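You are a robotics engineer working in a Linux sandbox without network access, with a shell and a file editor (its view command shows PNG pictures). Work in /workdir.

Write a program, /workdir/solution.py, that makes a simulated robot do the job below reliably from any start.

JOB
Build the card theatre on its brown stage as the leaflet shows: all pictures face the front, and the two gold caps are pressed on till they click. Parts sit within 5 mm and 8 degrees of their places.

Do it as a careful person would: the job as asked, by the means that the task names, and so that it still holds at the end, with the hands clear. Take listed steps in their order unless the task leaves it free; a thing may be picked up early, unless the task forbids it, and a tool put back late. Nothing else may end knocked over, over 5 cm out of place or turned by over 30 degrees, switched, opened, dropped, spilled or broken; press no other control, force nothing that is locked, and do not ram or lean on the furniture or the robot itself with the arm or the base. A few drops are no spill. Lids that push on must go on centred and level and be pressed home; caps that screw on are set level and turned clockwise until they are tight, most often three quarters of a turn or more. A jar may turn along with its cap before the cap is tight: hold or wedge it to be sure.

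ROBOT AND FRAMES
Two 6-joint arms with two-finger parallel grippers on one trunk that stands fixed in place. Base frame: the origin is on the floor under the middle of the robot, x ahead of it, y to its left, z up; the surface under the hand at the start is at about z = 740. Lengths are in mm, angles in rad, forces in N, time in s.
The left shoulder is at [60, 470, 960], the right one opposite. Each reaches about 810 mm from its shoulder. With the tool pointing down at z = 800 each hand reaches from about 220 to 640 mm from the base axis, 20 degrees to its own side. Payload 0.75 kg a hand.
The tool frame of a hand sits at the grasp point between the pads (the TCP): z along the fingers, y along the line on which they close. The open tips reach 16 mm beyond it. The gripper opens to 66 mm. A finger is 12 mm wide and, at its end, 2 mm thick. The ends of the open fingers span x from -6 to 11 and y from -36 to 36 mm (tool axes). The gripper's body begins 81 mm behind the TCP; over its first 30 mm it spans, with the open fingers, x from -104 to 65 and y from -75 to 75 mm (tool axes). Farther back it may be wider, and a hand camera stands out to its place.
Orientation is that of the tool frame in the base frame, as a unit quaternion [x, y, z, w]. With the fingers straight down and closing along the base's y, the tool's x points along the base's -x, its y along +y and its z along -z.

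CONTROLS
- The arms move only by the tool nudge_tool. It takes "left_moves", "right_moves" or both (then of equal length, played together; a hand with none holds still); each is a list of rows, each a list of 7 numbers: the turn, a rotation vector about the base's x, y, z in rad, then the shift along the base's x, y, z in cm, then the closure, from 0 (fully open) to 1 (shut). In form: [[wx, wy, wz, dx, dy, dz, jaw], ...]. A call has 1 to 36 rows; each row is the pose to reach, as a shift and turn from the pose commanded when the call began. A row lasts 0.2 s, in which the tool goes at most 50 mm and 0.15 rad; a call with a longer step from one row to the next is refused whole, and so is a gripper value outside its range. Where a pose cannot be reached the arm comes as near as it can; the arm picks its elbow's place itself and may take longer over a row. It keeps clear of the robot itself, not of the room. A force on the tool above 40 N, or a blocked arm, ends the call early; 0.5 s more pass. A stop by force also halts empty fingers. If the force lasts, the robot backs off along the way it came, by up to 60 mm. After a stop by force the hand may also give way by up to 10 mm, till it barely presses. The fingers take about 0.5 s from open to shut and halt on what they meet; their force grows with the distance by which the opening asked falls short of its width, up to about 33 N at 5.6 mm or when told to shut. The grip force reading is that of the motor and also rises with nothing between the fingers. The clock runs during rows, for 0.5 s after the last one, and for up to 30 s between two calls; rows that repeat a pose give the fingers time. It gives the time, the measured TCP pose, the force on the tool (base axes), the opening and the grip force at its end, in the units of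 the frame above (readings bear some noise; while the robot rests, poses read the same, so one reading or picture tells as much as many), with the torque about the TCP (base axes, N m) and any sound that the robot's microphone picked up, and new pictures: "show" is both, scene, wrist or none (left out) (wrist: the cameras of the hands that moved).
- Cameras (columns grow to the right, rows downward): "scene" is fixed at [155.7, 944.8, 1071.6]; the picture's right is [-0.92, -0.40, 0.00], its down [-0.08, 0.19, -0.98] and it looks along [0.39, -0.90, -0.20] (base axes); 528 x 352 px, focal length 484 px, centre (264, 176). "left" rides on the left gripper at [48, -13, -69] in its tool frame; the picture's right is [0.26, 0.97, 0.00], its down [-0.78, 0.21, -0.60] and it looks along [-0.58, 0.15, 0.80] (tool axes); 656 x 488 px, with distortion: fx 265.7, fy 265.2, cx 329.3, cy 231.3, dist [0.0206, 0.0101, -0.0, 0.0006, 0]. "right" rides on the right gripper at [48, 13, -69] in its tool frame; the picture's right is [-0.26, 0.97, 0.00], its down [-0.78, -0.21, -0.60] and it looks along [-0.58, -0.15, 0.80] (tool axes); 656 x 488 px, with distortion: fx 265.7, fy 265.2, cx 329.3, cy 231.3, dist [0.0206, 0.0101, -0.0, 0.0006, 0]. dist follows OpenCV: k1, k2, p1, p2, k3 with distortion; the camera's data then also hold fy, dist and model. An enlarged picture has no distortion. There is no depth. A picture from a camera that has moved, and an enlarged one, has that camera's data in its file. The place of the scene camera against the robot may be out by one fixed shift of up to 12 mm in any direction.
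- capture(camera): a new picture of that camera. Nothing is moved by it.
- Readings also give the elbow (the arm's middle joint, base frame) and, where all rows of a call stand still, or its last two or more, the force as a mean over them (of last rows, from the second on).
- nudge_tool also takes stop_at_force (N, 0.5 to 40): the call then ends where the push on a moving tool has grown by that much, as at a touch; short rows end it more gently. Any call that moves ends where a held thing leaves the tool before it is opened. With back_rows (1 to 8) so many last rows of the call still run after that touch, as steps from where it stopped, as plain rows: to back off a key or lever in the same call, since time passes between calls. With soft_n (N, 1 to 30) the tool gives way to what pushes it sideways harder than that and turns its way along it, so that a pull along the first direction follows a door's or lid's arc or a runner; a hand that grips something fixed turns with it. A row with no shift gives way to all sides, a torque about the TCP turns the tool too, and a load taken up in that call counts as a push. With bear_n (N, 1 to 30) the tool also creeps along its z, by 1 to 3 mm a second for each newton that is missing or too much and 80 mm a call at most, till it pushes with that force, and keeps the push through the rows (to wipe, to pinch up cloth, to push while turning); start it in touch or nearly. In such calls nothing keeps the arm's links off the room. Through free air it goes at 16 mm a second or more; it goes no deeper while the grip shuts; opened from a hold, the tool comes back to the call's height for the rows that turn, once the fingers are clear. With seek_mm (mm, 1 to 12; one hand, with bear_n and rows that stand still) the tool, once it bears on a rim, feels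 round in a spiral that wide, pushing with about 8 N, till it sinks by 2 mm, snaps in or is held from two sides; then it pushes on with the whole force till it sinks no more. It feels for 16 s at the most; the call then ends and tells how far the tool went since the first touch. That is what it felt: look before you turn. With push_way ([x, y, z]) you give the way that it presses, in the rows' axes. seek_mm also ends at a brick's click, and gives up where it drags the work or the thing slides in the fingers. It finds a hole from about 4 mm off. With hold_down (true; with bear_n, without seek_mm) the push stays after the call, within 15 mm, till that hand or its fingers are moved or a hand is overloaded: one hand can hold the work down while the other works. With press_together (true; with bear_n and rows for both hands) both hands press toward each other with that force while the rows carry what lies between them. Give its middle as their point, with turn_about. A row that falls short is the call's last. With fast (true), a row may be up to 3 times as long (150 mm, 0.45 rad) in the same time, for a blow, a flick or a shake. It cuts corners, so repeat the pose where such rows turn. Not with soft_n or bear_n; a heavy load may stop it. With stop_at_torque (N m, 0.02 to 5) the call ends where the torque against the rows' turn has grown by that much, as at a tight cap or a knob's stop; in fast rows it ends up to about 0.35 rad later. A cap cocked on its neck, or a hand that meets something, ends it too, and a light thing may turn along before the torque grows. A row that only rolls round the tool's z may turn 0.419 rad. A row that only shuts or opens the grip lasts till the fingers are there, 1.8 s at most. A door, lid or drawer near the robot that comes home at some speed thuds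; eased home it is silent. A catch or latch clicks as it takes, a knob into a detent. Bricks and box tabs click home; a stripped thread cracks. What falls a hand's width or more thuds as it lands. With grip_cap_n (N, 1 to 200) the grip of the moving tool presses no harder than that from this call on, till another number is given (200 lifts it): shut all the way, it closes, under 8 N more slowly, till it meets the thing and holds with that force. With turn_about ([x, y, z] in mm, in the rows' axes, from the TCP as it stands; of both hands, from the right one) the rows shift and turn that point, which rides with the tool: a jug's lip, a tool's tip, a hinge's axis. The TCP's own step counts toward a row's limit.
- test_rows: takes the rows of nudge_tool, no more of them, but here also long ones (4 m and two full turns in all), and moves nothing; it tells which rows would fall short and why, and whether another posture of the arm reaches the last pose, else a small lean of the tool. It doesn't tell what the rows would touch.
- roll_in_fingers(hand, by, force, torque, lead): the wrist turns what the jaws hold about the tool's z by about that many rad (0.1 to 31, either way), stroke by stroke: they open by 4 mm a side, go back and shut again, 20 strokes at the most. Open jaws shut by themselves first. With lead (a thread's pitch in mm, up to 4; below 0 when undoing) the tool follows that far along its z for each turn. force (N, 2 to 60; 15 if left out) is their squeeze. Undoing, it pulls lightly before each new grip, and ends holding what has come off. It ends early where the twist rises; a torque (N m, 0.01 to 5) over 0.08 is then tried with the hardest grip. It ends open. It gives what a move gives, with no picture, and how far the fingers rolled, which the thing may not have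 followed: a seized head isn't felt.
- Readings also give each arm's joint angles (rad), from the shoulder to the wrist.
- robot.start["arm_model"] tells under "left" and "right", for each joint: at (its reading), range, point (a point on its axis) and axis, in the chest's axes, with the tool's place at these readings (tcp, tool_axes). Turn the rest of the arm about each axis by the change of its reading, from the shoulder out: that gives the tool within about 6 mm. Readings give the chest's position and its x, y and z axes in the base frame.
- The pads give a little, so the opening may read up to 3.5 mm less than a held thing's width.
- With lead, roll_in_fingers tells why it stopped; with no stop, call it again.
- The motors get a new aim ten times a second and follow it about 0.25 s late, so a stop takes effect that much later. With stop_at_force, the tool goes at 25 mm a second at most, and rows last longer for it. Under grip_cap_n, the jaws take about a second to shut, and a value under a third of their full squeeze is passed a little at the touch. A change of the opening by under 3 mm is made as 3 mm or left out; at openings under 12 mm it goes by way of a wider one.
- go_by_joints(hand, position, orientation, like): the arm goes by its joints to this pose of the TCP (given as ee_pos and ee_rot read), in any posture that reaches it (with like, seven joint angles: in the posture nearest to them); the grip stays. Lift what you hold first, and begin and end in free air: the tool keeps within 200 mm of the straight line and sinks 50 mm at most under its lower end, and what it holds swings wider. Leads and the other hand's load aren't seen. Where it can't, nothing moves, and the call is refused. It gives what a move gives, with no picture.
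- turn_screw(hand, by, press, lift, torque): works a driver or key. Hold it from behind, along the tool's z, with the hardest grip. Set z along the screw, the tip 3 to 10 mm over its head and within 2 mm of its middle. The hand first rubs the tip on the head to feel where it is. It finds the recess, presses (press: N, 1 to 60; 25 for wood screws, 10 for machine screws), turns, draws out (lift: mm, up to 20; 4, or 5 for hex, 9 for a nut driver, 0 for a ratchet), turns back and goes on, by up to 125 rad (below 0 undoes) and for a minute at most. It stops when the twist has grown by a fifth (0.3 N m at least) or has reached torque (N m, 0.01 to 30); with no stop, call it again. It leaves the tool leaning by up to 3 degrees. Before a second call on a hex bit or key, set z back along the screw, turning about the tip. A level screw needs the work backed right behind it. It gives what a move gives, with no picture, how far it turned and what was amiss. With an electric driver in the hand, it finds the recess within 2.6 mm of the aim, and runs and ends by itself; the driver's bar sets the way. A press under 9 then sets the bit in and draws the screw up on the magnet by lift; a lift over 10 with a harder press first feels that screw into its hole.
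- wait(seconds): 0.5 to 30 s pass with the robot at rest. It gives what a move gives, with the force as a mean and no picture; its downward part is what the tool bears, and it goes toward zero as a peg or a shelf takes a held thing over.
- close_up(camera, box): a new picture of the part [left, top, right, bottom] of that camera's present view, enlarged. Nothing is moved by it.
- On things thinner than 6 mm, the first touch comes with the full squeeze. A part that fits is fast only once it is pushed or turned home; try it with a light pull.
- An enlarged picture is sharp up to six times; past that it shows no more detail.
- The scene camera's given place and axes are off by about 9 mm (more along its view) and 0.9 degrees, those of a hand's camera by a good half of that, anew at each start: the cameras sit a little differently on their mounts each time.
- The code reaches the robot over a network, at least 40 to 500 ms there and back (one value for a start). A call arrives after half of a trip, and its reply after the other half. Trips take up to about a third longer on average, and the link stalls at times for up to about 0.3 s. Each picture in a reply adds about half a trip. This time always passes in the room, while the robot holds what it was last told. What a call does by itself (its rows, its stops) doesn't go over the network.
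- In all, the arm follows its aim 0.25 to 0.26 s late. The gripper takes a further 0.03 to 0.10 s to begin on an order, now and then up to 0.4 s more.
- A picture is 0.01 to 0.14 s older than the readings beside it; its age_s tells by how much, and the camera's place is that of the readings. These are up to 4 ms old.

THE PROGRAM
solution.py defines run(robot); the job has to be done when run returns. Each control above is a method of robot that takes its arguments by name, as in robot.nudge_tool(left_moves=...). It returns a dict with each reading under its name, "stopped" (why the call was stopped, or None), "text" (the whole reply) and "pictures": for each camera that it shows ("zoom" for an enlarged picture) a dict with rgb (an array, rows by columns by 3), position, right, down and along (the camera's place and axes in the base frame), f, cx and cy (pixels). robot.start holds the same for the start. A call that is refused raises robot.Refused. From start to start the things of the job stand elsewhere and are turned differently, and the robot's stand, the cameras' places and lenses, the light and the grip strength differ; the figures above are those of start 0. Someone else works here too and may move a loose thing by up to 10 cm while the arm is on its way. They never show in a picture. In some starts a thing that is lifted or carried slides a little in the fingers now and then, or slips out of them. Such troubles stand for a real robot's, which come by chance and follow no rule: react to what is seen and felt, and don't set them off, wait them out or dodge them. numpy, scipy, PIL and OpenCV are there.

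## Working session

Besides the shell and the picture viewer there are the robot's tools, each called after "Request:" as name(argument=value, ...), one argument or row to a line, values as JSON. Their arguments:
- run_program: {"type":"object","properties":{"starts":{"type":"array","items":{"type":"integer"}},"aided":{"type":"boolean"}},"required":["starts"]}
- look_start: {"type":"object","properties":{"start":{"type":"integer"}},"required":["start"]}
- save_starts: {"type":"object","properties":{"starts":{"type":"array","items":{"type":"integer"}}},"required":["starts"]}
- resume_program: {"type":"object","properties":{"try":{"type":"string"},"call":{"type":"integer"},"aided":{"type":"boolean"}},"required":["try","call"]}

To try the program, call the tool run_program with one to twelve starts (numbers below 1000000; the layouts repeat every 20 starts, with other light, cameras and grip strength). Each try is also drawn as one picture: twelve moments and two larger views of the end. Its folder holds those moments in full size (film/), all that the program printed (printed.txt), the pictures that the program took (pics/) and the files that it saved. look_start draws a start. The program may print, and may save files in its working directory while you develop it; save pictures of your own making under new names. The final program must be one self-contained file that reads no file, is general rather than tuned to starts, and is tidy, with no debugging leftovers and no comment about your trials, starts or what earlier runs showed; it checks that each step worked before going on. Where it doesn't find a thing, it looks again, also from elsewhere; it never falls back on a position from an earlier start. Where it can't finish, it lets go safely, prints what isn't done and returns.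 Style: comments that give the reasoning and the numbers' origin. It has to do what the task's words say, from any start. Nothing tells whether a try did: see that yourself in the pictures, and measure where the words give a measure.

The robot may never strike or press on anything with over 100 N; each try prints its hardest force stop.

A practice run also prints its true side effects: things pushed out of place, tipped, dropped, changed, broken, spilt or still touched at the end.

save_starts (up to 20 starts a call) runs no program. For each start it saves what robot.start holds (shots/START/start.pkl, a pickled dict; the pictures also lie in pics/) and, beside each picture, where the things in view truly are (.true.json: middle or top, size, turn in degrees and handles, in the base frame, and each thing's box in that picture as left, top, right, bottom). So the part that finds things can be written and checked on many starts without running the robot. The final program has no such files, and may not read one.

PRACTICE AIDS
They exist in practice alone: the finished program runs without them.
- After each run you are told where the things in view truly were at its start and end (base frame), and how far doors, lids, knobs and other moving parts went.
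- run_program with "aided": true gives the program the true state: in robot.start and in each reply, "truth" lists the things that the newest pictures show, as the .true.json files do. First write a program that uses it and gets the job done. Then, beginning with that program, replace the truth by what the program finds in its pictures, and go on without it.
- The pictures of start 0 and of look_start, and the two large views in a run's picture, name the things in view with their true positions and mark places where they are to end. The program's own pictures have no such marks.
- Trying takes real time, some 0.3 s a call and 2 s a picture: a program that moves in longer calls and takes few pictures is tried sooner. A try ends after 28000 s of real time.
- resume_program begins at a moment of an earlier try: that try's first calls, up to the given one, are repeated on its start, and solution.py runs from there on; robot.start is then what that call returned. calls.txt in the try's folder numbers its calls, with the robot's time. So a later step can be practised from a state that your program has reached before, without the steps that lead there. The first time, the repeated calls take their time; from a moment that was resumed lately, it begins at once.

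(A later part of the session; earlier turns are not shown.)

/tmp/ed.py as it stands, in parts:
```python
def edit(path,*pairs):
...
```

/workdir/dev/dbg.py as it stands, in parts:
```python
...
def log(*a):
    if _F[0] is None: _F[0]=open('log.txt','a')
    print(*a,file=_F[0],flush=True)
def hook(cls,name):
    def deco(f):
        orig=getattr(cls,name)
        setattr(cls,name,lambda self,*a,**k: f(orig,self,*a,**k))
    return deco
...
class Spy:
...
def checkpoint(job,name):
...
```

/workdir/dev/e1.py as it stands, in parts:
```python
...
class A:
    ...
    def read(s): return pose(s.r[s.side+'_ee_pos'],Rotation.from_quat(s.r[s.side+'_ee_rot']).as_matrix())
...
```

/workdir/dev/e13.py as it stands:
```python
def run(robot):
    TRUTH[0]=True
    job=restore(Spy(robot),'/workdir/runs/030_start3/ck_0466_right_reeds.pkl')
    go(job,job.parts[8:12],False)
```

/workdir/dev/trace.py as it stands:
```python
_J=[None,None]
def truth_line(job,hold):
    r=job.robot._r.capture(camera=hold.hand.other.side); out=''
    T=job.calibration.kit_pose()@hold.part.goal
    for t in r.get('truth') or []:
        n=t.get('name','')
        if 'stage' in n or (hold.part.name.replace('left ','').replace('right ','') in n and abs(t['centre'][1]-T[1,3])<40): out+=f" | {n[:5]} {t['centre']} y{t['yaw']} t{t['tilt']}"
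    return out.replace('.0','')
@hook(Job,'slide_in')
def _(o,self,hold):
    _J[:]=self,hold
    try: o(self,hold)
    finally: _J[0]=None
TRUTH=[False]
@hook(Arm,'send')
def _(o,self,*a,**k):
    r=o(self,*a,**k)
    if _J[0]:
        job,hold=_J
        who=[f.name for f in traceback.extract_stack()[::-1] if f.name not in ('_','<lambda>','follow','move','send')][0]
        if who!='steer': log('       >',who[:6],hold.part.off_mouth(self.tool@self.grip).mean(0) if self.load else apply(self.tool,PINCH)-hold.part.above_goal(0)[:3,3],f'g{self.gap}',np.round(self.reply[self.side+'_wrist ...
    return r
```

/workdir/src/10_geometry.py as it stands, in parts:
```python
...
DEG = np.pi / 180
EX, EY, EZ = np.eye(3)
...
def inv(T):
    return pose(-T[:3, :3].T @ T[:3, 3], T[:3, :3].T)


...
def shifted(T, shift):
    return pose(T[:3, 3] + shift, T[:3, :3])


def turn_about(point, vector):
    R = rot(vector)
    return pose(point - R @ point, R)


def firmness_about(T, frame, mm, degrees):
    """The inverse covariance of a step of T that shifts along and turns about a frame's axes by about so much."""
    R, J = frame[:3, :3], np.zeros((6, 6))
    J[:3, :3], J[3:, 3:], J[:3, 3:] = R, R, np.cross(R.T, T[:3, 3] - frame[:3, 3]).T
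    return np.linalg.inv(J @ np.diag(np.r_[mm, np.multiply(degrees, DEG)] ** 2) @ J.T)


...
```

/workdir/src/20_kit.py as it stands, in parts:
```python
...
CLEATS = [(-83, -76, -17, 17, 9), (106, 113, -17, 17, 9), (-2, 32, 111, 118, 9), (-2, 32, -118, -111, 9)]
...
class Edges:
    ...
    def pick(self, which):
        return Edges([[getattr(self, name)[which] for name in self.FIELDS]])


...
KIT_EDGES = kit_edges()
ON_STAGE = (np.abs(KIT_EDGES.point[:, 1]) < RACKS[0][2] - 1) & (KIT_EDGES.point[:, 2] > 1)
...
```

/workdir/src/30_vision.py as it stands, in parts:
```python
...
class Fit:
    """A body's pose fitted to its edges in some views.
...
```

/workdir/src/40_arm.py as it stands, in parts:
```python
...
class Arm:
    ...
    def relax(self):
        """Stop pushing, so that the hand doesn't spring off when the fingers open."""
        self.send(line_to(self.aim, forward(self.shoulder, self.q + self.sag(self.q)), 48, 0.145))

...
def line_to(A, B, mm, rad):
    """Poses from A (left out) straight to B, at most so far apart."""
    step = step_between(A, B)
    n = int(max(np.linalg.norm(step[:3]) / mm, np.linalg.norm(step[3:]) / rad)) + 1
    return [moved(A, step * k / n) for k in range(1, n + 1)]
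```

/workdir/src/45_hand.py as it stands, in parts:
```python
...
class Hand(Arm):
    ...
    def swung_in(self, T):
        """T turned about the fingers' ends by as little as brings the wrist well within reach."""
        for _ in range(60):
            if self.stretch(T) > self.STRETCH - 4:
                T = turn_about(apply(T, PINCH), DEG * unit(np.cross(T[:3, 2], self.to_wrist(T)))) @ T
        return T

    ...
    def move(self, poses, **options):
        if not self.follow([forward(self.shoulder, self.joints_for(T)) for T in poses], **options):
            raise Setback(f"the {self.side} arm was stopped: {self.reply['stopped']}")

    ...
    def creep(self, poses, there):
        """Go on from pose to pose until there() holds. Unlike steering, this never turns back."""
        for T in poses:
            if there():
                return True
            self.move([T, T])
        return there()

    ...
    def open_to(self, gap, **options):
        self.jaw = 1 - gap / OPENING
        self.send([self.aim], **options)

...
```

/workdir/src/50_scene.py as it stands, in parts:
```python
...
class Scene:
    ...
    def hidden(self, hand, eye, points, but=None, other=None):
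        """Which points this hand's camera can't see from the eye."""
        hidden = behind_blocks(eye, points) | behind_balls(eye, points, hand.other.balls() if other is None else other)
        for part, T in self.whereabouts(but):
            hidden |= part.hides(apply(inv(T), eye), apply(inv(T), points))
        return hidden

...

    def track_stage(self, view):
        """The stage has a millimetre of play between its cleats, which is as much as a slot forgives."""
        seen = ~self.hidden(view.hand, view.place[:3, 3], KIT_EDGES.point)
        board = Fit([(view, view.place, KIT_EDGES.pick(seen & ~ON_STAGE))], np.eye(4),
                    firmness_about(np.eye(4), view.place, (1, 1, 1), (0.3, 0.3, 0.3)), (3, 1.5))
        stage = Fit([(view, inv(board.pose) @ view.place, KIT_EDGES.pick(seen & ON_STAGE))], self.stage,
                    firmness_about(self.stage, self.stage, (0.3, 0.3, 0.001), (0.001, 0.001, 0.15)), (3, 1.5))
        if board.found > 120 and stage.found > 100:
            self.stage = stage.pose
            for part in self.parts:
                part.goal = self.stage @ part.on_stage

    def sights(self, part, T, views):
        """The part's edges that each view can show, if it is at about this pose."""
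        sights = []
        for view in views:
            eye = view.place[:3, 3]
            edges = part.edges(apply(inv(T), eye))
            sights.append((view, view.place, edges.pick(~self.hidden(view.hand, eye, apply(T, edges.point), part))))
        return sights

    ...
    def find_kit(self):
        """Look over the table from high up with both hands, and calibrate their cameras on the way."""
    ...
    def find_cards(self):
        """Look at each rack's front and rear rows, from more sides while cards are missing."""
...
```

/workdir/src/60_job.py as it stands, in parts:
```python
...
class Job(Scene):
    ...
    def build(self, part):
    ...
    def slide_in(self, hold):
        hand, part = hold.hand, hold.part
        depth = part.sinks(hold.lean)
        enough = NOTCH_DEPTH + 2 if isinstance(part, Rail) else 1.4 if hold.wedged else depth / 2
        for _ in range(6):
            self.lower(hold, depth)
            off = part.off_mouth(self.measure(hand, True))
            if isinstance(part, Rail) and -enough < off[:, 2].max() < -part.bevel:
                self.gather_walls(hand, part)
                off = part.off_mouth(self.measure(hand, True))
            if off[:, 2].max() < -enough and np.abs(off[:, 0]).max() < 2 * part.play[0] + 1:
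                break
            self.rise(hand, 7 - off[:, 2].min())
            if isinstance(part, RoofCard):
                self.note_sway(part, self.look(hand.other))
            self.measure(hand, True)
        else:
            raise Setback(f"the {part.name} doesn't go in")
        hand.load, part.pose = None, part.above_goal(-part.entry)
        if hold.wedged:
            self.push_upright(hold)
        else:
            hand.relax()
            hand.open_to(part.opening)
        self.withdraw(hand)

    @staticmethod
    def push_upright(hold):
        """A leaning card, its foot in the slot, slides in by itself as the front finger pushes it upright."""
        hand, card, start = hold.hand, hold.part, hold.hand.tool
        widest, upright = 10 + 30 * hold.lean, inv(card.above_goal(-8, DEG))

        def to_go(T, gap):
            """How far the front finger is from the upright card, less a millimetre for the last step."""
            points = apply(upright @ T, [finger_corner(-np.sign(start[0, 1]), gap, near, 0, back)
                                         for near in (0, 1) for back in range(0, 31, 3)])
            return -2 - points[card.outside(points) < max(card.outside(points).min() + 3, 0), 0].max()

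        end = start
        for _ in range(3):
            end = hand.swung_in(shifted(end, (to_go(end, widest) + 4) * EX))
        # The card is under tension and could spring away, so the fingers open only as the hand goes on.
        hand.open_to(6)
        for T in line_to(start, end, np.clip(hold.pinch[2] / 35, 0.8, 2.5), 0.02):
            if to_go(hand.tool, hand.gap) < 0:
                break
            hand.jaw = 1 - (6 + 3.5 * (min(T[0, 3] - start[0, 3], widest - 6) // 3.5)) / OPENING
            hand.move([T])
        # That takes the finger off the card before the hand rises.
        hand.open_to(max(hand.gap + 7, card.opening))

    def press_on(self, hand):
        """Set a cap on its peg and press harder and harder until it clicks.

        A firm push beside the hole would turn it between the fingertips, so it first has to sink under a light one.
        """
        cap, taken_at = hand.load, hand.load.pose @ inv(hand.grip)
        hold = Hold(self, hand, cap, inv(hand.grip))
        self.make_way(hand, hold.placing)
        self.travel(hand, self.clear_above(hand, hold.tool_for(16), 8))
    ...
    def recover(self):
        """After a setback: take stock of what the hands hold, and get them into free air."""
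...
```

```bash
cd /workdir && cat dev/ed.py && python3 - <<'E'
exec(open('/workdir/dev/ed.py').read())
edit('src/60_job.py',("""        if hold.wedged:
            self.push_upright(hold)
        else:
            hand.relax()
            hand.open_to(part.opening)""","""        hand.relax()
        if hold.wedged:
            self.push_upright(hold)
        else:
            hand.open_to(part.opening)"""))
E
dev/build.sh dev/dbg.py dev/trace.py dev/e13.py; sed -n 150,250p src/30_vision.py
```

```text
def edit(path,*pairs):
    s=open(path).read()
    for a,b in pairs:
        if isinstance(a,tuple):
            i=s.index(a[0]); j=s.index(a[1],i) if a[1] else len(s); s=s[:i]+b+s[j:]
        else:
            assert s.count(a)==1,(s.count(a),a); s=s.replace(a,b)
    open(path,'w').write(s)
2085 solution.py


class Fit:
    """A body's pose fitted to its edges in some views.

    sights: (view, the camera's pose, edges); guess and firmness: the pose expected and the inverse of its
    covariance; reaches: how far to search in each round, in px of a picture that isn't enlarged.
    """

    def __init__(self, sights, guess, firmness, reaches, start=None):
        self.pose = guess if start is None else start
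        for reach in reaches:
            searches = [(Search(view, edges, inv(camera) @ self.pose, reach * max(1, view.f[0] / 400)), camera)
                        for view, camera, edges in sights]
            searches = [(s, camera) for s, camera in searches if s.count]
            for spread in np.geomspace(reach / 2, max(reach / 8, 0.35), 5):
                self.firmness, pull = firmness.copy(), firmness @ step_between(self.pose, guess)
                for s, camera in searches:
                    px = spread * max(1, s.view.f[0] / 500)
                    gap, weight = s.misfit(inv(camera) @ self.pose, px)
                    # Neighbouring points share their errors, so four of them count as one.
                    J, weight = s.slopes(camera, self.pose), weight / (4 * px ** 2)
                    self.firmness += J.T @ (J * weight[:, None])
                    pull += J.T @ (weight * gap)
                self.pose = moved(self.pose, np.linalg.solve(self.firmness, pull))
        self.searches, self.expected, self.found = searches, 0, 0
        for s, camera in searches:
            px = max(1, s.view.f[0] / 500)
            gap, weight = s.misfit(inv(camera) @ self.pose, px)
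            s.hit = (np.abs(gap) < 0.9 * px) & (weight > 0.1)
            self.expected += s.count
            self.found += int(s.hit.sum())
        self.share = self.found / max(self.expected, 1)


def colour_features(rgb):
    log = np.log(rgb + 20)
    return np.stack([log[..., 0] - log[..., 1], log[..., 1] - log[..., 2], 0.3 * log.mean(-1)], -1).astype(np.float32)


def likeness(view, features, kits):
    """How well the kit's colours match the picture, for each of many poses of it in the camera's frame."""
    wanted, out = colour_features(KIT_COLOURS), []
    for some in np.array_split(kits, len(kits) // 500 + 1):
        cam = np.einsum("nij,pj->npi", some[:, :3, :3], KIT_POINTS, optimize=True) + some[:, None, :3, 3]
        at = view.project(cam)
        seen = (view.shows(at, 0) & (cam[..., 2] > 20))[..., None]
        count = seen.sum(1, keepdims=True) + 1e-6
        a, b = view.sample(at, features) * seen, wanted * seen
        a, b = (a - a.sum(1, keepdims=True) / count) * seen, (b - b.sum(1, keepdims=True) / count) * seen
        match = (a * b).sum((1, 2)) / np.sqrt((a * a).sum((1, 2)) * (b * b).sum((1, 2)) + 1e-6)
        out.append(match * (count.ravel() / len(KIT_POINTS)) ** 0.3)
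    return np.concatenate(out)


def match_colours(view, kit, spread, rng):
    """Improve a rough pose of the kit in the camera's frame by random search; spread is in the kit's axes."""
    mean, root = np.zeros(6), np.diag(spread)
    px_per_mm = view.f[0] / np.linalg.norm(kit[:3, 3])
    for blur in (9, 9, 6, 6, 4, 4, 3, 3, 2, 2, 1.5, 1.5, 1.5, 1.5):
        features = colour_features(cv2.GaussianBlur(view.rgb, (0, 0), blur * px_per_mm))
        steps = mean + rng.standard_normal((400, 6)) @ root.T
        score = likeness(view, features, np.array([kit @ moved(np.eye(4), s) for s in steps]))
        best = steps[np.argsort(0.002 * ((steps / spread) ** 2).sum(1) - score)[:40]]
        root = np.linalg.cholesky((best - mean).T @ (best - mean) / len(best) + np.diag(spread * 0.02) ** 2)
        mean = best.mean(0)
    return kit @ moved(np.eye(4), mean)


def find_mount(picture, gap, mount):
    """The camera's true pose in the tool's frame, from the outline of the black fingers in its picture."""
    view = View(picture)
    view.rgb = np.repeat(2 * np.clip(view.rgb.max(2, keepdims=True), 0, 110), 3, axis=2)
    firmness = np.diag(1 / np.array([6, 6, 6, 0.5 * DEG, 0.5 * DEG, 0.5 * DEG]) ** 2)
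    edges = finger_edges(gap)
    fits = [Fit([(view, np.eye(4), edges)], inv(mount), firmness, (40, 16, 6, 3), shifted(inv(mount), shift))
            for shift in np.r_[np.zeros((1, 3)), 7 * np.eye(3), -7 * np.eye(3)]]
    fit = Fit([(View(picture), np.eye(4), edges)], inv(mount), firmness, (3, 2), max(fits, key=lambda f: f.found).pose)
    return inv(fit.pose), fit.share


def evidence(view, edges, poses, blur):
    """For each of many poses of a body: how much of its edges the picture shows within about `blur` mm."""
    edges = edges.pick(slice(None, None, len(edges.point) // 120 + 1))
    reach = np.median(np.linalg.norm(poses[:, :3, 3] - view.place[:3, 3], axis=1))
    image = cv2.GaussianBlur(view.rgb, (0, 0), max(0.4 * blur * view.f[0] / reach, 0.5))
    scores = []
    for to_camera in np.array_split(inv(view.place) @ poses, len(poses) // 3000 + 1):
        at = [view.project((edges.point + s * edges.inward) @ to_camera[:, :3, :3].transpose(0, 2, 1)
                           + to_camera[:, None, :3, 3]) for s in (blur, -blur)]
        inner, outer = (view.sample(a, image) for a in at)
        seen = view.shows(at[0])
        hue = np.exp(-(np.linalg.norm(unit(inner + 25) - unit(edges.inner + 25), axis=2) / 0.16) ** 2)
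        way = (unit(outer - inner) * unit(np.nan_to_num(edges.outer - edges.inner))).sum(2)
        way = np.where(np.isnan(edges.outer[:, 0]), 1, np.clip(2 * way - 0.5, 0, 1))
        score = hue * way * np.tanh(np.linalg.norm(outer - inner, axis=2) / 45) ** 2
        scores.append((score * seen).sum(1) / np.maximum(seen.sum(1), 0.7 * len(edges.point)))
    return np.concatenate(scores)
```

Request:
resume_program(
  try="030_start3",
  call=466,
  aided=true,
)

```text
start 3: the program ran to its end; ended at 1038 s after 279 calls; force stops 0; side effects: none; picture: runs/038_start3/film.png
truly, at the start (base frame, mm): blue waves card middle [490.0, 352.0, 775.0], turned -90.0 degrees; teal waves card middle [490.0, -177.0, 779.0], turned -90.0 degrees; duck figure middle [490.0, 239.0, 790.0], turned -90.0 degrees; frog figure middle [490.0, -257.0, 787.0], turned -90.0 degrees; boat figure middle [490.0, -317.0, 797.0], turned -90.0 degrees; reeds card middle [545.0, 247.0, 800.0], turned -90.0 degrees; reeds card middle [545.0, -177.0, 800.0], turned -90.0 degrees; blossom tree middle [543.0, 347.0, 808.0], turned -90.0 degrees; autumn tree middle [543.0, -277.0, 808.0], turned -90.0 degrees; backdrop middle [708.0, 307.0, 827.0], turned -90.0 degrees; curtain arch middle [713.0, -237.0, 827.0], turned -90.0 degrees; roof rail middle [600.0, 307.0, 773.0], turned -90.0 degrees; roof rail middle [600.0, -237.0, 773.0], turned -90.0 degrees; purple bunting card middle [655.0, 307.0, 779.0], turned -90.0 degrees; cream bunting card middle [655.0, -237.0, 779.0], turned -90.0 degrees; footlight cap middle [475.0, 119.0, 765.0], turned -90.0 degrees
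truly, at the end (base frame, mm): blue waves card middle [587.0, 35.0, 776.0], turned -90.0 degrees; teal waves card middle [650.0, 35.0, 780.0], turned -90.0 degrees; duck figure middle [608.0, 55.0, 791.0], turned -90.0 degrees; frog figure middle [608.0, 5.0, 788.0], turned -90.0 degrees; boat figure middle [671.0, 27.0, 798.0], turned -90.0 degrees; reeds card middle [629.0, 94.0, 801.0], turned -91.0 degrees; reeds card middle [629.0, -22.0, 801.0], turned -90.0 degrees; blossom tree middle [669.0, 86.0, 809.0], turned -90.0 degrees; autumn tree middle [669.0, -22.0, 809.0], turned -90.0 degrees; backdrop middle [693.0, 36.0, 828.0], turned -90.0 degrees; curtain arch middle [713.0, -237.0, 827.0], turned -90.0 degrees; roof rail middle [600.0, 307.0, 773.0], turned -90.0 degrees; roof rail middle [600.0, -237.0, 773.0], turned -90.0 degrees; purple bunting card middle [655.0, 307.0, 779.0], turned -90.0 degrees; cream bunting card middle [655.0, -237.0, 779.0], turned -90.0 degrees; footlight cap middle [539.0, 70.0, 776.0], turned -91.0 degrees
```

```bash
cd /workdir && grep -E "^==|> |BUILT|SETBACK|!!|stage \[" runs/038_start3/log.txt | grep -v "> creep\|> go_str" | sed 's/| stage \[//; s/  */ /g' | cut -c1-130 | head -120
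```

```text
== right reeds r t32 (10,63) a0 L19 c467 t690 real4
 stage [(263, 0.8), (314, 0.84)] [-0.15, -0.68, 0.12]
 > lower [-0.2 -0.2 -3.7] g1.7 [4 4 5] 
 > relax [-21.5 12.5 55.7] g1.7 [11 7 3] | reeds [616, -22, 809] y-90 t20
 > open_t [-20.1 9.9 56.8] g5.4 [-1 -3 -1] | reeds [619, -23, 801] y-87 t15
 > push_u [-18.6 11.4 54.6] g5.2 [3 2 1] | reeds [619, -24, 801] y-92 t14
 > push_u [-17.3 13.4 58.1] g5.4 [-13 -11 2] | reeds [620, -23, 801] y-90 t12
 > push_u [-15.4 7.2 48.6] g8.8 [-3 -2 0] | reeds [621, -23, 801] y-88 t10
 > push_u [-12.4 8.6 51.6] g8.9 [-8 -7 0] | reeds [621, -24, 801] y-92 t12
 > push_u [-12.2 10.9 53.1] g12.8 [-4 -2 -1] | reeds [624, -24, 801] y-89 t7
 > push_u [-11.8 13.1 57.7] g12.8 [-11 -8 1] | reeds [624, -23, 801] y-91 t7
 > push_u [-6.7 12.9 60.6] g16.8 [0 1 2] | reeds [627, -23, 801] y-91 t3
 > push_u [-5.3 9.9 55.1] g16.8 [2 0 3] | reeds [627, -23, 801] y-91 t3
 > push_u [-5.8 12.4 54.4] g19.8 [-1 -2 0] | reeds [627, -23, 801] y-91 t3
 > push_u [-3.1 14.3 58.7] g19.8 [0 0 1] | reeds [627, -23, 801] y-91 t3
 > push_u [-3.6 11.7 49.4] g19.8 [-7 -5 0] | reeds [627, -23, 801] y-91 t3
 > push_u [-0.7 12.3 54.9] g19.8 [-12 -8 0] | reeds [627, -23, 801] y-91 t3
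 > push_u [ 2.1 14.2 59.2] g19.8 [2 1 1] | reeds [627, -23, 801] y-91 t3
 > push_u [ 3.2 14.3 59. ] g19.8 [-13 -7 3] | reeds [627, -23, 801] y-91 t2
 > push_u [ 3.8 13.8 54. ] g19.8 [-5 -4 2] | reeds [628, -23, 801] y-91 t1
 > push_u [ 5. 13.1 49.9] g19.8 [8 6 0] | reeds [629, -23, 801] y-91 t0
 > open_t [ 4.9 12.6 49.6] g26.8 [4 3 0] | reeds [629, -23, 801] y-91 t0
 BUILT right reeds #7 ev0.36 311 0.97 [-0.3 -1.9 1.8 -1.3 -2.2 -0.5] c520
== autumn tree r t56 (-9,79) a0 L20 c520 t776 real115
 stage [(200, 0.69), (263, 0.92)] [-0.39, -0.24, -0.66]
 > lower [ 0.3 0.1 -1. ] g1.3 [-2 -1 3] 
 > relax [-27.5 -7.8 74. ] g1.3 [10 4 -1] | autum [654, -25, 817] y-91 t21
 > open_t [-27.8 -8.3 71.3] g6.7 [ 7 3 -2] | autum [655, -24, 811] y-89 t19
 > push_u [-21. -6.5 87.8] g6.7 [-6 -3 -2] | autum [669, -25, 809] y-91 t2
 > push_u [-22.9 -7.3 72.4] g9.4 [4 1 1] | autum [669, -25, 809] y-91 t2
 > push_u [-21.4 -7.8 72.1] g9.4 [ 2 0 -3] | autum [669, -25, 809] y-91 t2
 > push_u [-17.8 -8.1 73.9] g13.4 [12 6 -5] | autum [669, -25, 809] y-91 t2
 > push_u [-15.2 -8.3 73.2] g16.4 [16 8 -5] | autum [670, -25, 809] y-91 t1
 > push_u [-13.8 -7.3 72.7] g16.4 [12 5 -4] | autum [670, -25, 809] y-91 t1
 > push_u [-9.9 -7. 75.1] g20.4 [4 2 0] | autum [673, -25, 809] y-91 t3
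 > push_u [-8.4 -7.4 76.3] g20.2 [-14 -6 3] | autum [673, -25, 809] y-91 t4
 > push_u [-4.5 -7.8 77.3] g20.4 [1 0 2] | autum [670, -25, 809] y-91 t1
 > push_u [-4.6 -8.2 73.2] g20.4 [-4 -2 3] | autum [669, -25, 809] y-91 t2
 > push_u [-2.2 -8.7 70.6] g20.4 [-6 -3 2] | autum [669, -25, 809] y-91 t2
 > push_u [ 2.1 -7.3 75.7] g20.4 [1 0 0] | autum [669, -25, 809] y-91 t2
 > push_u [ 4.1 -7.6 75.4] g20.4 [ 2 -1 2] | autum [671, -25, 809] y-91 t1
 > push_u [ 4.6 -7.9 71.6] g20.4 [4 1 2] | autum [672, -25, 809] y-91 t1
 > open_t [ 4.7 -8.3 70.7] g27.4 [2 0 1] | autum [672, -25, 809] y-91 t1
 BUILT autumn tree #14 ev0.75 252 1.00 [-0.4 -0.4 0. -0.1 0.9 -0.1] c573
== blossom tree l t48 (7,82) a0 L15 c573 t860 real209
 stage [(147, 0.75), (194, 0.86)] [-0.4, -0.04, -0.91]
 > lower [-0.4 0.3 -2.6] g1.3 [3 0 3] 
 > relax [-24.2 8.4 75. ] g1.4 [-8 3 -2] | bloss [658, 84, 818] y-91 t17
 > open_t [-24.2 8.8 73.3] g6.7 [10 -3 -3] | bloss [660, 85, 810] y-98 t15
 > push_u [-20.3 7.9 76.8] g6.7 [2 0 0] | bloss [674, 84, 809] y-91 t3
 > push_u [-18.8 9. 75.4] g9.4 [-16 5 1] | bloss [674, 84, 809] y-91 t3
 > push_u [-18.1 9. 69.4] g9.4 [ 8 -3 0] | bloss [674, 84, 809] y-91 t3
 > push_u [-13. 8.9 77.1] g13.4 [-15 6 3] | bloss [674, 84, 809] y-91 t3
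 > push_u [-11.5 8.6 74.3] g16.4 [ 5 -2 1] | bloss [674, 84, 809] y-91 t3
 > push_u [-10.5 8.7 73.3] g16.4 [-6 2 2] | bloss [674, 84, 809] y-91 t3
 > push_u [-6.4 7.4 78.3] g16.4 [-15 6 3] | bloss [675, 84, 809] y-91 t3
 > push_u [-3.4 8. 77.8] g16.8 [13 -5 4] | bloss [675, 84, 808] y-91 t4
 > push_u [-2.4 8.6 77.1] g16.4 [-15 5 2] | bloss [670, 84, 809] y-91 t3
 > push_u [ 1.2 8.2 76.6] g16.4 [-15 6 1] | bloss [670, 84, 809] y-91 t3
 > push_u [ 2.4 6.8 75.8] g16.4 [5 0 2] | bloss [670, 84, 809] y-91 t3
 > push_u [ 4.8 9. 72.7] g16.4 [ 4 -1 1] | bloss [673, 84, 809] y-91 t0
 > open_t [ 5. 9.8 69.7] g23.4 [ 8 -4 -1] | bloss [673, 84, 809] y-91 t0
 BUILT blossom tree #23 ev0.83 245 0.99 [-0. -0. -0.4 -0.2 0.2 -0. ] c624
== backdrop l t56 (86,118) a18 L16 c624 t938 real305
 stage [(371, 0.82), (334, 0.93)] [-0.37, 0.52, -0.84]
 > lower [-0.4 1.2 -2.7] g1.6 [-14 4 4] 
 > relax [-32. 87.7 111. ] g1.6 [12 -4 0] | backd [674, 35, 837] y-91 t17
 > open_t [-32. 88.5 106.7] g5.4 [19 -6 -2] | backd [674, 35, 835] y-91 t16
 > push_u [-30. 88. 109.] g5.3 [-5 2 -2] | backd [676, 35, 833] y-91 t15
 > push_u [-23.4 87.9 114.9] g9.1 [-10 3 2] | backd [682, 36, 829] y-91 t9
 > push_u [-22.1 89.1 109.9] g13.4 [-13 4 3] | backd [683, 36, 828] y-90 t9
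 > push_u [-18.7 89.2 108.5] g13.3 [14 -3 -4] | backd [684, 36, 828] y-90 t7
 > push_u [-17. 88.8 109.6] g16.6 [12 -4 -3] | backd [686, 36, 828] y-90 t6
 > push_u [-14.7 88.3 110.2] g16.6 [20 -4 -3] | backd [687, 36, 828] y-90 t5
 > push_u [-11.6 87. 115. ] g16.4 [-16 5 1] | backd [689, 36, 828] y-90 t3
 > push_u [-10.7 87.1 108.7] g16.6 [ 7 -2 2] | backd [688, 36, 828] y-90 t4
 > push_u [ -9.1 87.9 105.4] g16.4 [ 1 0 -2] | backd [689, 36, 828] y-90 t3
 > push_u [ -4.9 88.5 108.7] g16.4 [-3 2 0] | backd [689, 36, 828] y-90 t3
 > push_u [ -1.9 86.7 113.3] g16.4 [-2 0 1] | backd [689, 36, 828] y-90 t3
 > push_u [ 0.8 86.7 114.5] g16.4 [-11 4 1] | backd [690, 36, 828] y-90 t2
 > push_u [ 4.6 87.8 114.9] g16.4 [-4 1 1] | backd [693, 36, 828] y-90 t0
 > open_t [ 5. 87.9 114.5] g23.4 [-2 2 0] | backd [693, 36, 828] y-90 t0
 BUILT backdrop #30 ev0.60 540 0.94 [-1.2 0.9 0.8 -0.2 0.7 0.5] c672
```

```bash
cd /workdir && python3 - <<'E'
exec(open('/workdir/dev/ed.py').read())
edit('src/50_scene.py',(("    def track_stage(self, view):","    def sights(self"),'''    def track_stage(self, view):
        """Between its cleats the stage can shift by a millimetre and turn by 3 degrees, more than a slot forgives."""
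        seen = ~self.hidden(view.hand, view.place[:3, 3], KIT_EDGES.point)
        board = Fit([(view, view.place, KIT_EDGES.pick(seen & ~ON_STAGE))], np.eye(4),
                    firmness_about(np.eye(4), view.place, (1, 1, 1), (0.3, 0.3, 0.3)), (6, 3, 1.5))
        sights = [(view, inv(board.pose) @ view.place, KIT_EDGES.pick(seen & ON_STAGE))]
        firmness = firmness_about(self.stage, self.stage, (0.3, 0.3, 0.001), (0.001, 0.001, 0.2))
        stage = Fit(sights, self.stage, firmness, (3, 1.5))
        for turn in np.arange(-4, 4.1, 0.8) * DEG if stage.share < 0.75 else ():
            other = Fit(sights, turn_about(np.mean(CLEATS[2][:2]) * EX, turn * EZ), firmness / 9, (6, 3, 1.5))
            stage = other if other.share > stage.share + 0.1 else stage
        if board.found > 120 and board.share > 0.5 and stage.found > 100 and stage.share > 0.5:
            self.stage = stage.pose
            for part in self.parts:
                part.goal = self.stage @ part.on_stage

'''))
edit('src/60_job.py',(("        end = start\n","    def press_on"),'''        end = start
        for _ in range(3):
            end = hand.swung_in(shifted(end, (to_go(end, widest) + 4) * EX))
        way = line_to(start, end, np.clip(hold.pinch[2] / 35, 0.8, 2.5), 0.02)
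        first, last = int(0.25 * len(way)), int(0.6 * len(way))
        variant = VARIANT[0]
        if variant == 1:
            hand.open_to(0, grip_cap_n=2)
        if variant:
            hand.open_to(6, grip_cap_n=200)
            hand.move(way[:first])
        else:
            first = 0
        hand.open_to(card.opening)
        hand.move(way[first:last])
        hand.open_to(widest)
        hand.creep(way[last:], lambda: to_go(hand.tool, hand.gap) < 0)
        # That takes the finger off the card before the hand rises.
        hand.open_to(widest + 7)

'''),("widest, upright = 10 + 30 * hold.lean,","widest, upright = card.opening + 4 + 15 * hold.lean,"))
edit('src/45_hand.py',("self.STRETCH - 4:","self.STRETCH - 12:"))
E
cat > dev/e17.py <<'E'
VARIANT=[0]
@hook(Job,'slide_in')
def _(o,self,hold):
    VARIANT[0]=int(np.random.default_rng().integers(3)); log('VARIANT',VARIANT[0],hold.part.name,f'L{hold.lean/DEG:.0f}'); o(self,hold)
def run(robot):
    TRUTH[0]=True
    job=Job(Spy(robot)); job.find_kit(); job.find_cards(); log([p.name for p in job.parts if p.pose is None])
    for part in job.parts[2:12]:
        checkpoint(job,part.name)
        try: job.build(part)
        except (Setback,robot.Refused) as e:
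            log('FAILED',part.name,e); job.recover()
            if any(h.load for h in job.hands): break
        job.retrying=False
    log('DONE')
E
sed -i "s/truth_line(job,hold) if TRUTH\[0\] and not self.load else ''/truth_line(job,hold) if TRUTH[0] and not self.load and hold.wedged and who!='creep' else ''/" dev/trace.py
dev/build.sh dev/dbg.py dev/trace.py dev/e17.py; cat dev/p1.py | head -30
```

```text
2107 solution.py
exec(open('/workdir/dev/fake.py').read())
for xy in eval(sys.argv[1]):
    sc=fake(xy); out=[]; t0=time.time()
    for p in sc.parts:
        if isinstance(p,RoofCard): p.sway=-5
        try: out.append(p.name[:7]+': '+' > '.join(desc(h)+(f' O{h.overlap():.1f}' if h.lean<1 and h.overlap() else '') for h in plan(sc,p)))
        except Setback: out.append(p.name+': NONE')
        p.pose=p.goal; p.built=True
    print(xy,round(time.time()-t0),' | '.join(out),flush=True)
```

Request:
run_program(
  starts=[2,3,4,12,0,11,16,22],
  aided=true,
)

```text
start 2: the program ran to its end; ended at 949 s after 682 calls; force stops 1, the hardest at 40 N; side effects: th backdrop is still touched; picture: runs/039_start2/film.png
truly, at the start (base frame, mm): blue waves card middle [490.0, 252.0, 775.0], turned -90.0 degrees; teal waves card middle [490.0, -277.0, 779.0], turned -90.0 degrees; duck figure middle [490.0, 139.0, 790.0], turned -90.0 degrees; reeds card middle [545.0, 147.0, 800.0], turned -90.0 degrees; reeds card middle [545.0, -277.0, 800.0], turned -90.0 degrees; blossom tree middle [543.0, 247.0, 808.0], turned -90.0 degrees; autumn tree middle [543.0, -377.0, 808.0], turned -90.0 degrees; backdrop middle [708.0, 207.0, 827.0], turned -90.0 degrees; curtain arch middle [713.0, -337.0, 827.0], turned -90.0 degrees; roof rail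 middle [600.0, 207.0, 773.0], turned -90.0 degrees; roof rail middle [600.0, -337.0, 773.0], turned -90.0 degrees; purple bunting card middle [655.0, 207.0, 779.0], turned -90.0 degrees; cream bunting card middle [655.0, -337.0, 779.0], turned -90.0 degrees; footlight cap middle [460.0, 27.0, 765.0], turned 95.0 degrees; footlight cap middle [475.0, -138.0, 765.0], turned 69.0 degrees; theatre board middle [600.0, -65.0, 757.0], turned -90.0 degrees
truly, at the end (base frame, mm): blue waves card middle [588.0, -66.0, 776.0], turned -88.0 degrees; teal waves card middle [651.0, -64.0, 780.0], turned -89.0 degrees; duck figure middle [609.0, -46.0, 791.0], turned -89.0 degrees; frog figure middle [610.0, -96.0, 788.0], turned -88.0 degrees; boat figure middle [673.0, -72.0, 798.0], turned -89.0 degrees; reeds card middle [627.0, -7.0, 801.0], turned -88.0 degrees; reeds card middle [632.0, -123.0, 801.0], turned -89.0 degrees; blossom tree middle [669.0, -13.0, 809.0], turned -88.0 degrees; autumn tree middle [725.0, -116.0, 770.0], turned -85.0 degrees; backdrop middle [678.0, -63.0, 854.0], turned -88.0 degrees; curtain arch middle [713.0, -337.0, 827.0], turned -90.0 degrees; roof rail middle [600.0, 207.0, 773.0], turned -90.0 degrees; roof rail middle [600.0, -337.0, 773.0], turned -90.0 degrees; purple bunting card middle [655.0, 207.0, 779.0], turned -90.0 degrees; cream bunting card middle [655.0, -337.0, 779.0], turned -90.0 degrees; footlight cap middle [460.0, 27.0, 765.0], turned 95.0 degrees

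start 3: the program ran to its end; ended at 268 s after 179 calls; force stops 0; side effects: th boat is still touched; picture: runs/039_start3/film.png
truly, at the start (base frame, mm): blue waves card middle [490.0, 352.0, 775.0], turned -90.0 degrees; teal waves card middle [490.0, -177.0, 779.0], turned -90.0 degrees; duck figure middle [490.0, 239.0, 790.0], turned -90.0 degrees; frog figure middle [490.0, -257.0, 787.0], turned -90.0 degrees; boat figure middle [490.0, -317.0, 797.0], turned -90.0 degrees; reeds card middle [545.0, 247.0, 800.0], turned -90.0 degrees; reeds card middle [545.0, -177.0, 800.0], turned -90.0 degrees; blossom tree middle [543.0, 347.0, 808.0], turned -90.0 degrees; autumn tree middle [543.0, -277.0, 808.0], turned -90.0 degrees; backdrop middle [708.0, 307.0, 827.0], turned -90.0 degrees; curtain arch middle [713.0, -237.0, 827.0], turned -90.0 degrees; roof rail middle [600.0, 307.0, 773.0], turned -90.0 degrees; roof rail middle [600.0, -237.0, 773.0], turned -90.0 degrees; purple bunting card middle [655.0, 307.0, 779.0], turned -90.0 degrees; cream bunting card middle [655.0, -237.0, 779.0], turned -90.0 degrees; footlight cap middle [475.0, 119.0, 765.0], turned -90.0 degrees
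truly, at the end (base frame, mm): blue waves card middle [587.0, 36.0, 776.0], turned -90.0 degrees; teal waves card middle [650.0, 36.0, 780.0], turned -90.0 degrees; duck figure middle [490.0, 239.0, 790.0], turned -90.0 degrees; frog figure middle [490.0, -257.0, 787.0], turned -90.0 degrees; boat figure middle [649.0, 29.0, 839.0], turned -90.0 degrees; reeds card middle [545.0, 247.0, 800.0], turned -90.0 degrees; reeds card middle [545.0, -177.0, 800.0], turned -90.0 degrees; autumn tree middle [543.0, -277.0, 808.0], turned -90.0 degrees; backdrop middle [708.0, 307.0, 827.0], turned -90.0 degrees; curtain arch middle [713.0, -237.0, 827.0], turned -90.0 degrees; roof rail middle [600.0, 307.0, 773.0], turned -90.0 degrees; roof rail middle [600.0, -237.0, 773.0], turned -90.0 degrees; purple bunting card middle [655.0, 307.0, 779.0], turned -90.0 degrees; cream bunting card middle [655.0, -237.0, 779.0], turned -90.0 degrees; footlight cap middle [475.0, 119.0, 765.0], turned -90.0 degrees; footlight cap middle [475.0, -49.0, 765.0], turned -90.0 degrees

start 4: the program ran to its end; ended at 304 s after 194 calls; force stops 1, the hardest at 40 N; side effects: th boat is still touched; picture: runs/039_start4/film.png
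truly, at the start (base frame, mm): blue waves card middle [490.0, 352.0, 775.0], turned -90.0 degrees; teal waves card middle [490.0, -177.0, 779.0], turned -90.0 degrees; duck figure middle [490.0, 239.0, 790.0], turned -90.0 degrees; frog figure middle [490.0, -257.0, 787.0], turned -90.0 degrees; boat figure middle [490.0, -317.0, 797.0], turned -90.0 degrees; reeds card middle [545.0, 247.0, 800.0], turned -90.0 degrees; reeds card middle [545.0, -177.0, 800.0], turned -90.0 degrees; blossom tree middle [543.0, 347.0, 808.0], turned -90.0 degrees; autumn tree middle [543.0, -277.0, 808.0], turned -90.0 degrees; backdrop middle [708.0, 307.0, 827.0], turned -90.0 degrees; curtain arch middle [713.0, -237.0, 827.0], turned -90.0 degrees; roof rail middle [600.0, 307.0, 773.0], turned -90.0 degrees; roof rail middle [600.0, -237.0, 773.0], turned -90.0 degrees; purple bunting card middle [655.0, 307.0, 779.0], turned -90.0 degrees; cream bunting card middle [655.0, -237.0, 779.0], turned -90.0 degrees; footlight cap middle [476.0, 68.0, 765.0], turned 57.0 degrees
truly, at the end (base frame, mm): blue waves card middle [588.0, 35.0, 776.0], turned -90.0 degrees; teal waves card middle [651.0, 35.0, 780.0], turned -90.0 degrees; duck figure middle [490.0, 239.0, 790.0], turned -90.0 degrees; frog figure middle [490.0, -257.0, 787.0], turned -90.0 degrees; boat figure middle [662.0, 24.0, 841.0], turned -91.0 degrees; reeds card middle [545.0, 247.0, 800.0], turned -90.0 degrees; reeds card middle [545.0, -177.0, 800.0], turned -90.0 degrees; blossom tree middle [543.0, 347.0, 808.0], turned -90.0 degrees; autumn tree middle [543.0, -277.0, 808.0], turned -90.0 degrees; backdrop middle [708.0, 307.0, 827.0], turned -90.0 degrees; curtain arch middle [713.0, -237.0,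 827.0], turned -90.0 degrees; roof rail middle [600.0, 307.0, 773.0], turned -90.0 degrees; roof rail middle [600.0, -237.0, 773.0], turned -90.0 degrees; purple bunting card middle [655.0, 307.0, 779.0], turned -90.0 degrees; cream bunting card middle [655.0, -237.0, 779.0], turned -90.0 degrees; footlight cap middle [475.0, -49.0, 765.0], turned -90.0 degrees

start 12: the program ran to its end; ended at 742 s after 468 calls; force stops 0; side effects: th backdrop is still touched; picture: runs/039_start12/film.png
truly, at the start (base frame, mm): blue waves card middle [490.0, 352.0, 775.0], turned -90.0 degrees; teal waves card middle [490.0, -177.0, 779.0], turned -90.0 degrees; duck figure middle [490.0, 239.0, 790.0], turned -90.0 degrees; frog figure middle [490.0, -257.0, 787.0], turned -90.0 degrees; boat figure middle [490.0, -317.0, 797.0], turned -90.0 degrees; reeds card middle [545.0, 247.0, 800.0], turned -90.0 degrees; reeds card middle [545.0, -177.0, 800.0], turned -90.0 degrees; blossom tree middle [543.0, 347.0, 808.0], turned -90.0 degrees; autumn tree middle [543.0, -277.0, 808.0], turned -90.0 degrees; backdrop middle [708.0, 307.0, 827.0], turned -90.0 degrees; curtain arch middle [713.0, -237.0, 827.0], turned -90.0 degrees; roof rail middle [600.0, 307.0, 773.0], turned -90.0 degrees; roof rail middle [600.0, -237.0, 773.0], turned -90.0 degrees; purple bunting card middle [655.0, 307.0, 779.0], turned -90.0 degrees; cream bunting card middle [655.0, -237.0, 779.0], turned -90.0 degrees; footlight cap middle [460.0, 75.0, 765.0], turned -153.0 degrees
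truly, at the end (base frame, mm): blue waves card middle [588.0, 34.0, 776.0], turned -90.0 degrees; teal waves card middle [490.0, -177.0, 779.0], turned -90.0 degrees; duck figure middle [609.0, 55.0, 791.0], turned -90.0 degrees; frog figure middle [609.0, 5.0, 788.0], turned -89.0 degrees; boat figure middle [490.0, -317.0, 797.0], turned -90.0 degrees; reeds card middle [629.0, 93.0, 801.0], turned -90.0 degrees; reeds card middle [630.0, -22.0, 801.0], turned -90.0 degrees; blossom tree middle [671.0, 86.0, 809.0], turned -90.0 degrees; autumn tree middle [672.0, -22.0, 809.0], turned -90.0 degrees; backdrop middle [731.0, 325.0, 963.0], turned -70.0 degrees; curtain arch middle [713.0, -237.0, 827.0], turned -90.0 degrees; roof rail middle [600.0, 307.0, 773.0], turned -90.0 degrees; roof rail middle [600.0, -237.0, 773.0], turned -90.0 degrees; purple bunting card middle [655.0, 307.0, 779.0], turned -90.0 degrees; cream bunting card middle [655.0, -237.0, 779.0], turned -90.0 degrees; footlight cap middle [460.0, 75.0, 765.0], turned -153.0 degrees

start 0: the program ran to its end; ended at 718 s after 479 calls; force stops 0; side effects: th backdrop is still touched; picture: runs/039_start0/film.png
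truly, at the start (base frame, mm): blue waves card middle [440.0, 402.0, 775.0], turned -90.0 degrees; teal waves card middle [440.0, -127.0, 779.0], turned -90.0 degrees; duck figure middle [440.0, 289.0, 790.0], turned -90.0 degrees; frog figure middle [440.0, -207.0, 787.0], turned -90.0 degrees; boat figure middle [440.0, -267.0, 797.0], turned -90.0 degrees; reeds card middle [495.0, 297.0, 800.0], turned -90.0 degrees; reeds card middle [495.0, -127.0, 800.0], turned -90.0 degrees; blossom tree middle [493.0, 397.0, 808.0], turned -90.0 degrees; autumn tree middle [493.0, -227.0, 808.0], turned -90.0 degrees; backdrop middle [658.0, 357.0, 827.0], turned -90.0 degrees; curtain arch middle [663.0, -187.0, 827.0], turned -90.0 degrees; roof rail middle [550.0, 357.0, 773.0], turned -90.0 degrees; roof rail middle [550.0, -187.0, 773.0], turned -90.0 degrees; purple bunting card middle [605.0, 357.0, 779.0], turned -90.0 degrees; cream bunting card middle [605.0, -187.0, 779.0], turned -90.0 degrees; footlight cap middle [407.0, 178.0, 765.0], turned -80.0 degrees
truly, at the end (base frame, mm): blue waves card middle [538.0, 85.0, 776.0], turned -91.0 degrees; teal waves card middle [601.0, 83.0, 780.0], turned -91.0 degrees; duck figure middle [559.0, 104.0, 791.0], turned -91.0 degrees; frog figure middle [558.0, 55.0, 788.0], turned -90.0 degrees; boat figure middle [621.0, 76.0, 798.0], turned -91.0 degrees; reeds card middle [580.0, 142.0, 801.0], turned -91.0 degrees; reeds card middle [577.0, 26.0, 801.0], turned -91.0 degrees; blossom tree middle [624.0, 133.0, 809.0], turned -91.0 degrees; autumn tree middle [623.0, 26.0, 809.0], turned -91.0 degrees; backdrop middle [323.0, 408.0, 1014.0], turned -44.0 degrees; curtain arch middle [663.0, -187.0, 827.0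], turned -90.0 degrees; roof rail middle [550.0, 357.0, 773.0], turned -90.0 degrees; roof rail middle [550.0, -187.0, 773.0], turned -90.0 degrees; purple bunting card middle [605.0, 357.0, 779.0], turned -90.0 degrees; cream bunting card middle [605.0, -187.0, 779.0], turned -90.0 degrees; footlight cap middle [407.0, 178.0, 765.0], turned -80.0 degrees

start 11: the program ran to its end; ended at 709 s after 523 calls; force stops 0; side effects: none; picture: runs/039_start11/film.png
truly, at the start (base frame, mm): blue waves card middle [440.0, 252.0, 775.0], turned -90.0 degrees; teal waves card middle [440.0, -277.0, 779.0], turned -90.0 degrees; duck figure middle [440.0, 139.0, 790.0], turned -90.0 degrees; frog figure middle [440.0, -357.0, 787.0], turned -90.0 degrees; boat figure middle [440.0, -417.0, 797.0], turned -90.0 degrees; reeds card middle [495.0, 147.0, 800.0], turned -90.0 degrees; reeds card middle [495.0, -277.0, 800.0], turned -90.0 degrees; blossom tree middle [493.0, 247.0, 808.0], turned -90.0 degrees; autumn tree middle [493.0, -377.0, 808.0], turned -90.0 degrees; backdrop middle [658.0, 207.0, 827.0], turned -90.0 degrees; curtain arch middle [663.0, -337.0, 827.0], turned -90.0 degrees; roof rail middle [550.0, 207.0, 773.0], turned -90.0 degrees; roof rail middle [550.0, -337.0, 773.0], turned -90.0 degrees; purple bunting card middle [605.0, 207.0, 779.0], turned -90.0 degrees; cream bunting card middle [605.0, -337.0, 779.0], turned -90.0 degrees; footlight cap middle [417.0, -22.0, 765.0], turned 55.0 degrees
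truly, at the end (base frame, mm): blue waves card middle [337.0, 245.0, 761.0], turned -74.0 degrees; teal waves card middle [392.0, 264.0, 786.0], turned -74.0 degrees; duck figure middle [344.0, 270.0, 780.0], turned -74.0 degrees; frog figure middle [358.0, 225.0, 782.0], turned -78.0 degrees; boat figure middle [440.0, -417.0, 797.0], turned -90.0 degrees; reeds card middle [349.0, 313.0, 792.0], turned -74.0 degrees; reeds card middle [380.0, 202.0, 804.0], turned -74.0 degrees; autumn tree middle [413.0, 217.0, 826.0], turned -76.0 degrees; backdrop middle [703.0, -64.0, 759.0], turned -92.0 degrees; curtain arch middle [663.0, -337.0, 827.0], turned -90.0 degrees; roof rail middle [550.0, 207.0, 773.0], turned -90.0 degrees; roof rail middle [550.0, -337.0, 773.0], turned -90.0 degrees; purple bunting card middle [605.0, 207.0, 779.0], turned -90.0 degrees; cream bunting card middle [605.0, -337.0, 779.0], turned -90.0 degrees; footlight cap middle [415.0, -131.0, 765.0], turned 150.0 degrees; theatre board middle [550.0, -65.0, 757.0], turned -90.0 degrees

start 16: the program ran to its end; ended at 574 s after 488 calls; force stops 0; side effects: none; picture: runs/039_start16/film.png
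truly, at the start (base frame, mm): blue waves card middle [440.0, 302.0, 775.0], turned -90.0 degrees; teal waves card middle [440.0, -227.0, 779.0], turned -90.0 degrees; duck figure middle [440.0, 189.0, 790.0], turned -90.0 degrees; frog figure middle [440.0, -307.0, 787.0], turned -90.0 degrees; boat figure middle [440.0, -367.0, 797.0], turned -90.0 degrees; reeds card middle [495.0, 197.0, 800.0], turned -90.0 degrees; reeds card middle [495.0, -227.0, 800.0], turned -90.0 degrees; autumn tree middle [493.0, -327.0, 808.0], turned -90.0 degrees; backdrop middle [658.0, 257.0, 827.0], turned -90.0 degrees; curtain arch middle [663.0, -287.0, 827.0], turned -90.0 degrees; roof rail middle [550.0, 257.0, 773.0], turned -90.0 degrees; roof rail middle [550.0, -287.0, 773.0], turned -90.0 degrees; purple bunting card middle [605.0, 257.0, 779.0], turned -90.0 degrees; cream bunting card middle [605.0, -287.0, 779.0], turned -90.0 degrees; footlight cap middle [425.0, 69.0, 765.0], turned -90.0 degrees; footlight cap middle [425.0, -99.0, 765.0], turned -90.0 degrees
truly, at the end (base frame, mm): blue waves card middle [538.0, -15.0, 776.0], turned -90.0 degrees; teal waves card middle [601.0, -14.0, 780.0], turned -90.0 degrees; duck figure middle [559.0, 5.0, 791.0], turned -91.0 degrees; frog figure middle [559.0, -44.0, 788.0], turned -90.0 degrees; boat figure middle [622.0, -22.0, 798.0], turned -90.0 degrees; reeds card middle [580.0, 43.0, 801.0], turned -90.0 degrees; reeds card middle [580.0, -73.0, 801.0], turned -90.0 degrees; blossom tree middle [622.0, 36.0, 809.0], turned -90.0 degrees; autumn tree middle [622.0, -72.0, 809.0], turned -90.0 degrees; backdrop middle [645.0, -14.0, 828.0], turned -90.0 degrees; curtain arch middle [663.0, -287.0, 827.0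], turned -90.0 degrees; roof rail middle [550.0, 257.0, 773.0], turned -90.0 degrees; roof rail middle [550.0, -287.0, 773.0], turned -90.0 degrees; purple bunting card middle [605.0, 257.0, 779.0], turned -90.0 degrees; cream bunting card middle [605.0, -287.0, 779.0], turned -90.0 degrees; footlight cap middle [425.0, 69.0, 765.0], turned -90.0 degrees

start 22: the program ran to its end; ended at 730 s after 575 calls; force stops 0; side effects: th backdrop is still touched; picture: runs/039_start22/film.png
truly, at the start (base frame, mm): blue waves card middle [490.0, 252.0, 775.0], turned -90.0 degrees; teal waves card middle [490.0, -277.0, 779.0], turned -90.0 degrees; duck figure middle [490.0, 140.0, 790.0], turned -90.0 degrees; frog figure middle [490.0, -357.0, 787.0], turned -90.0 degrees; reeds card middle [545.0, 147.0, 800.0], turned -90.0 degrees; reeds card middle [545.0, -277.0, 800.0], turned -90.0 degrees; blossom tree middle [543.0, 247.0, 808.0], turned -90.0 degrees; autumn tree middle [544.0, -377.0, 808.0], turned -90.0 degrees; backdrop middle [708.0, 207.0, 827.0], turned -90.0 degrees; curtain arch middle [713.0, -337.0, 827.0], turned -90.0 degrees; roof rail middle [600.0, 207.0, 773.0], turned -90.0 degrees; roof rail middle [600.0, -337.0, 773.0], turned -90.0 degrees; purple bunting card middle [655.0, 207.0, 779.0], turned -90.0 degrees; cream bunting card middle [655.0, -337.0, 779.0], turned -90.0 degrees; footlight cap middle [460.0, 27.0, 765.0], turned 95.0 degrees; footlight cap middle [475.0, -138.0, 765.0], turned 69.0 degrees
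truly, at the end (base frame, mm): blue waves card middle [588.0, -66.0, 776.0], turned -88.0 degrees; teal waves card middle [651.0, -63.0, 780.0], turned -87.0 degrees; duck figure middle [608.0, -46.0, 791.0], turned -87.0 degrees; frog figure middle [610.0, -95.0, 788.0], turned -87.0 degrees; boat figure middle [672.0, -71.0, 798.0], turned -87.0 degrees; reeds card middle [626.0, -7.0, 801.0], turned -87.0 degrees; reeds card middle [633.0, -122.0, 801.0], turned -87.0 degrees; blossom tree middle [671.0, -12.0, 809.0], turned -87.0 degrees; autumn tree middle [693.0, -135.0, 776.0], turned -106.0 degrees; backdrop middle [348.0, -381.0, 971.0], turned -136.0 degrees; curtain arch middle [713.0, -337.0, 827.0], turned -90.0 degrees; roof rail middle [600.0, 207.0, 773.0], turned -90.0 degrees; roof rail middle [600.0, -337.0, 773.0], turned -90.0 degrees; purple bunting card middle [655.0, 207.0, 779.0], turned -90.0 degrees; cream bunting card middle [655.0, -337.0, 779.0], turned -90.0 degrees; footlight cap middle [460.0, 27.0, 765.0], turned 95.0 degrees
```

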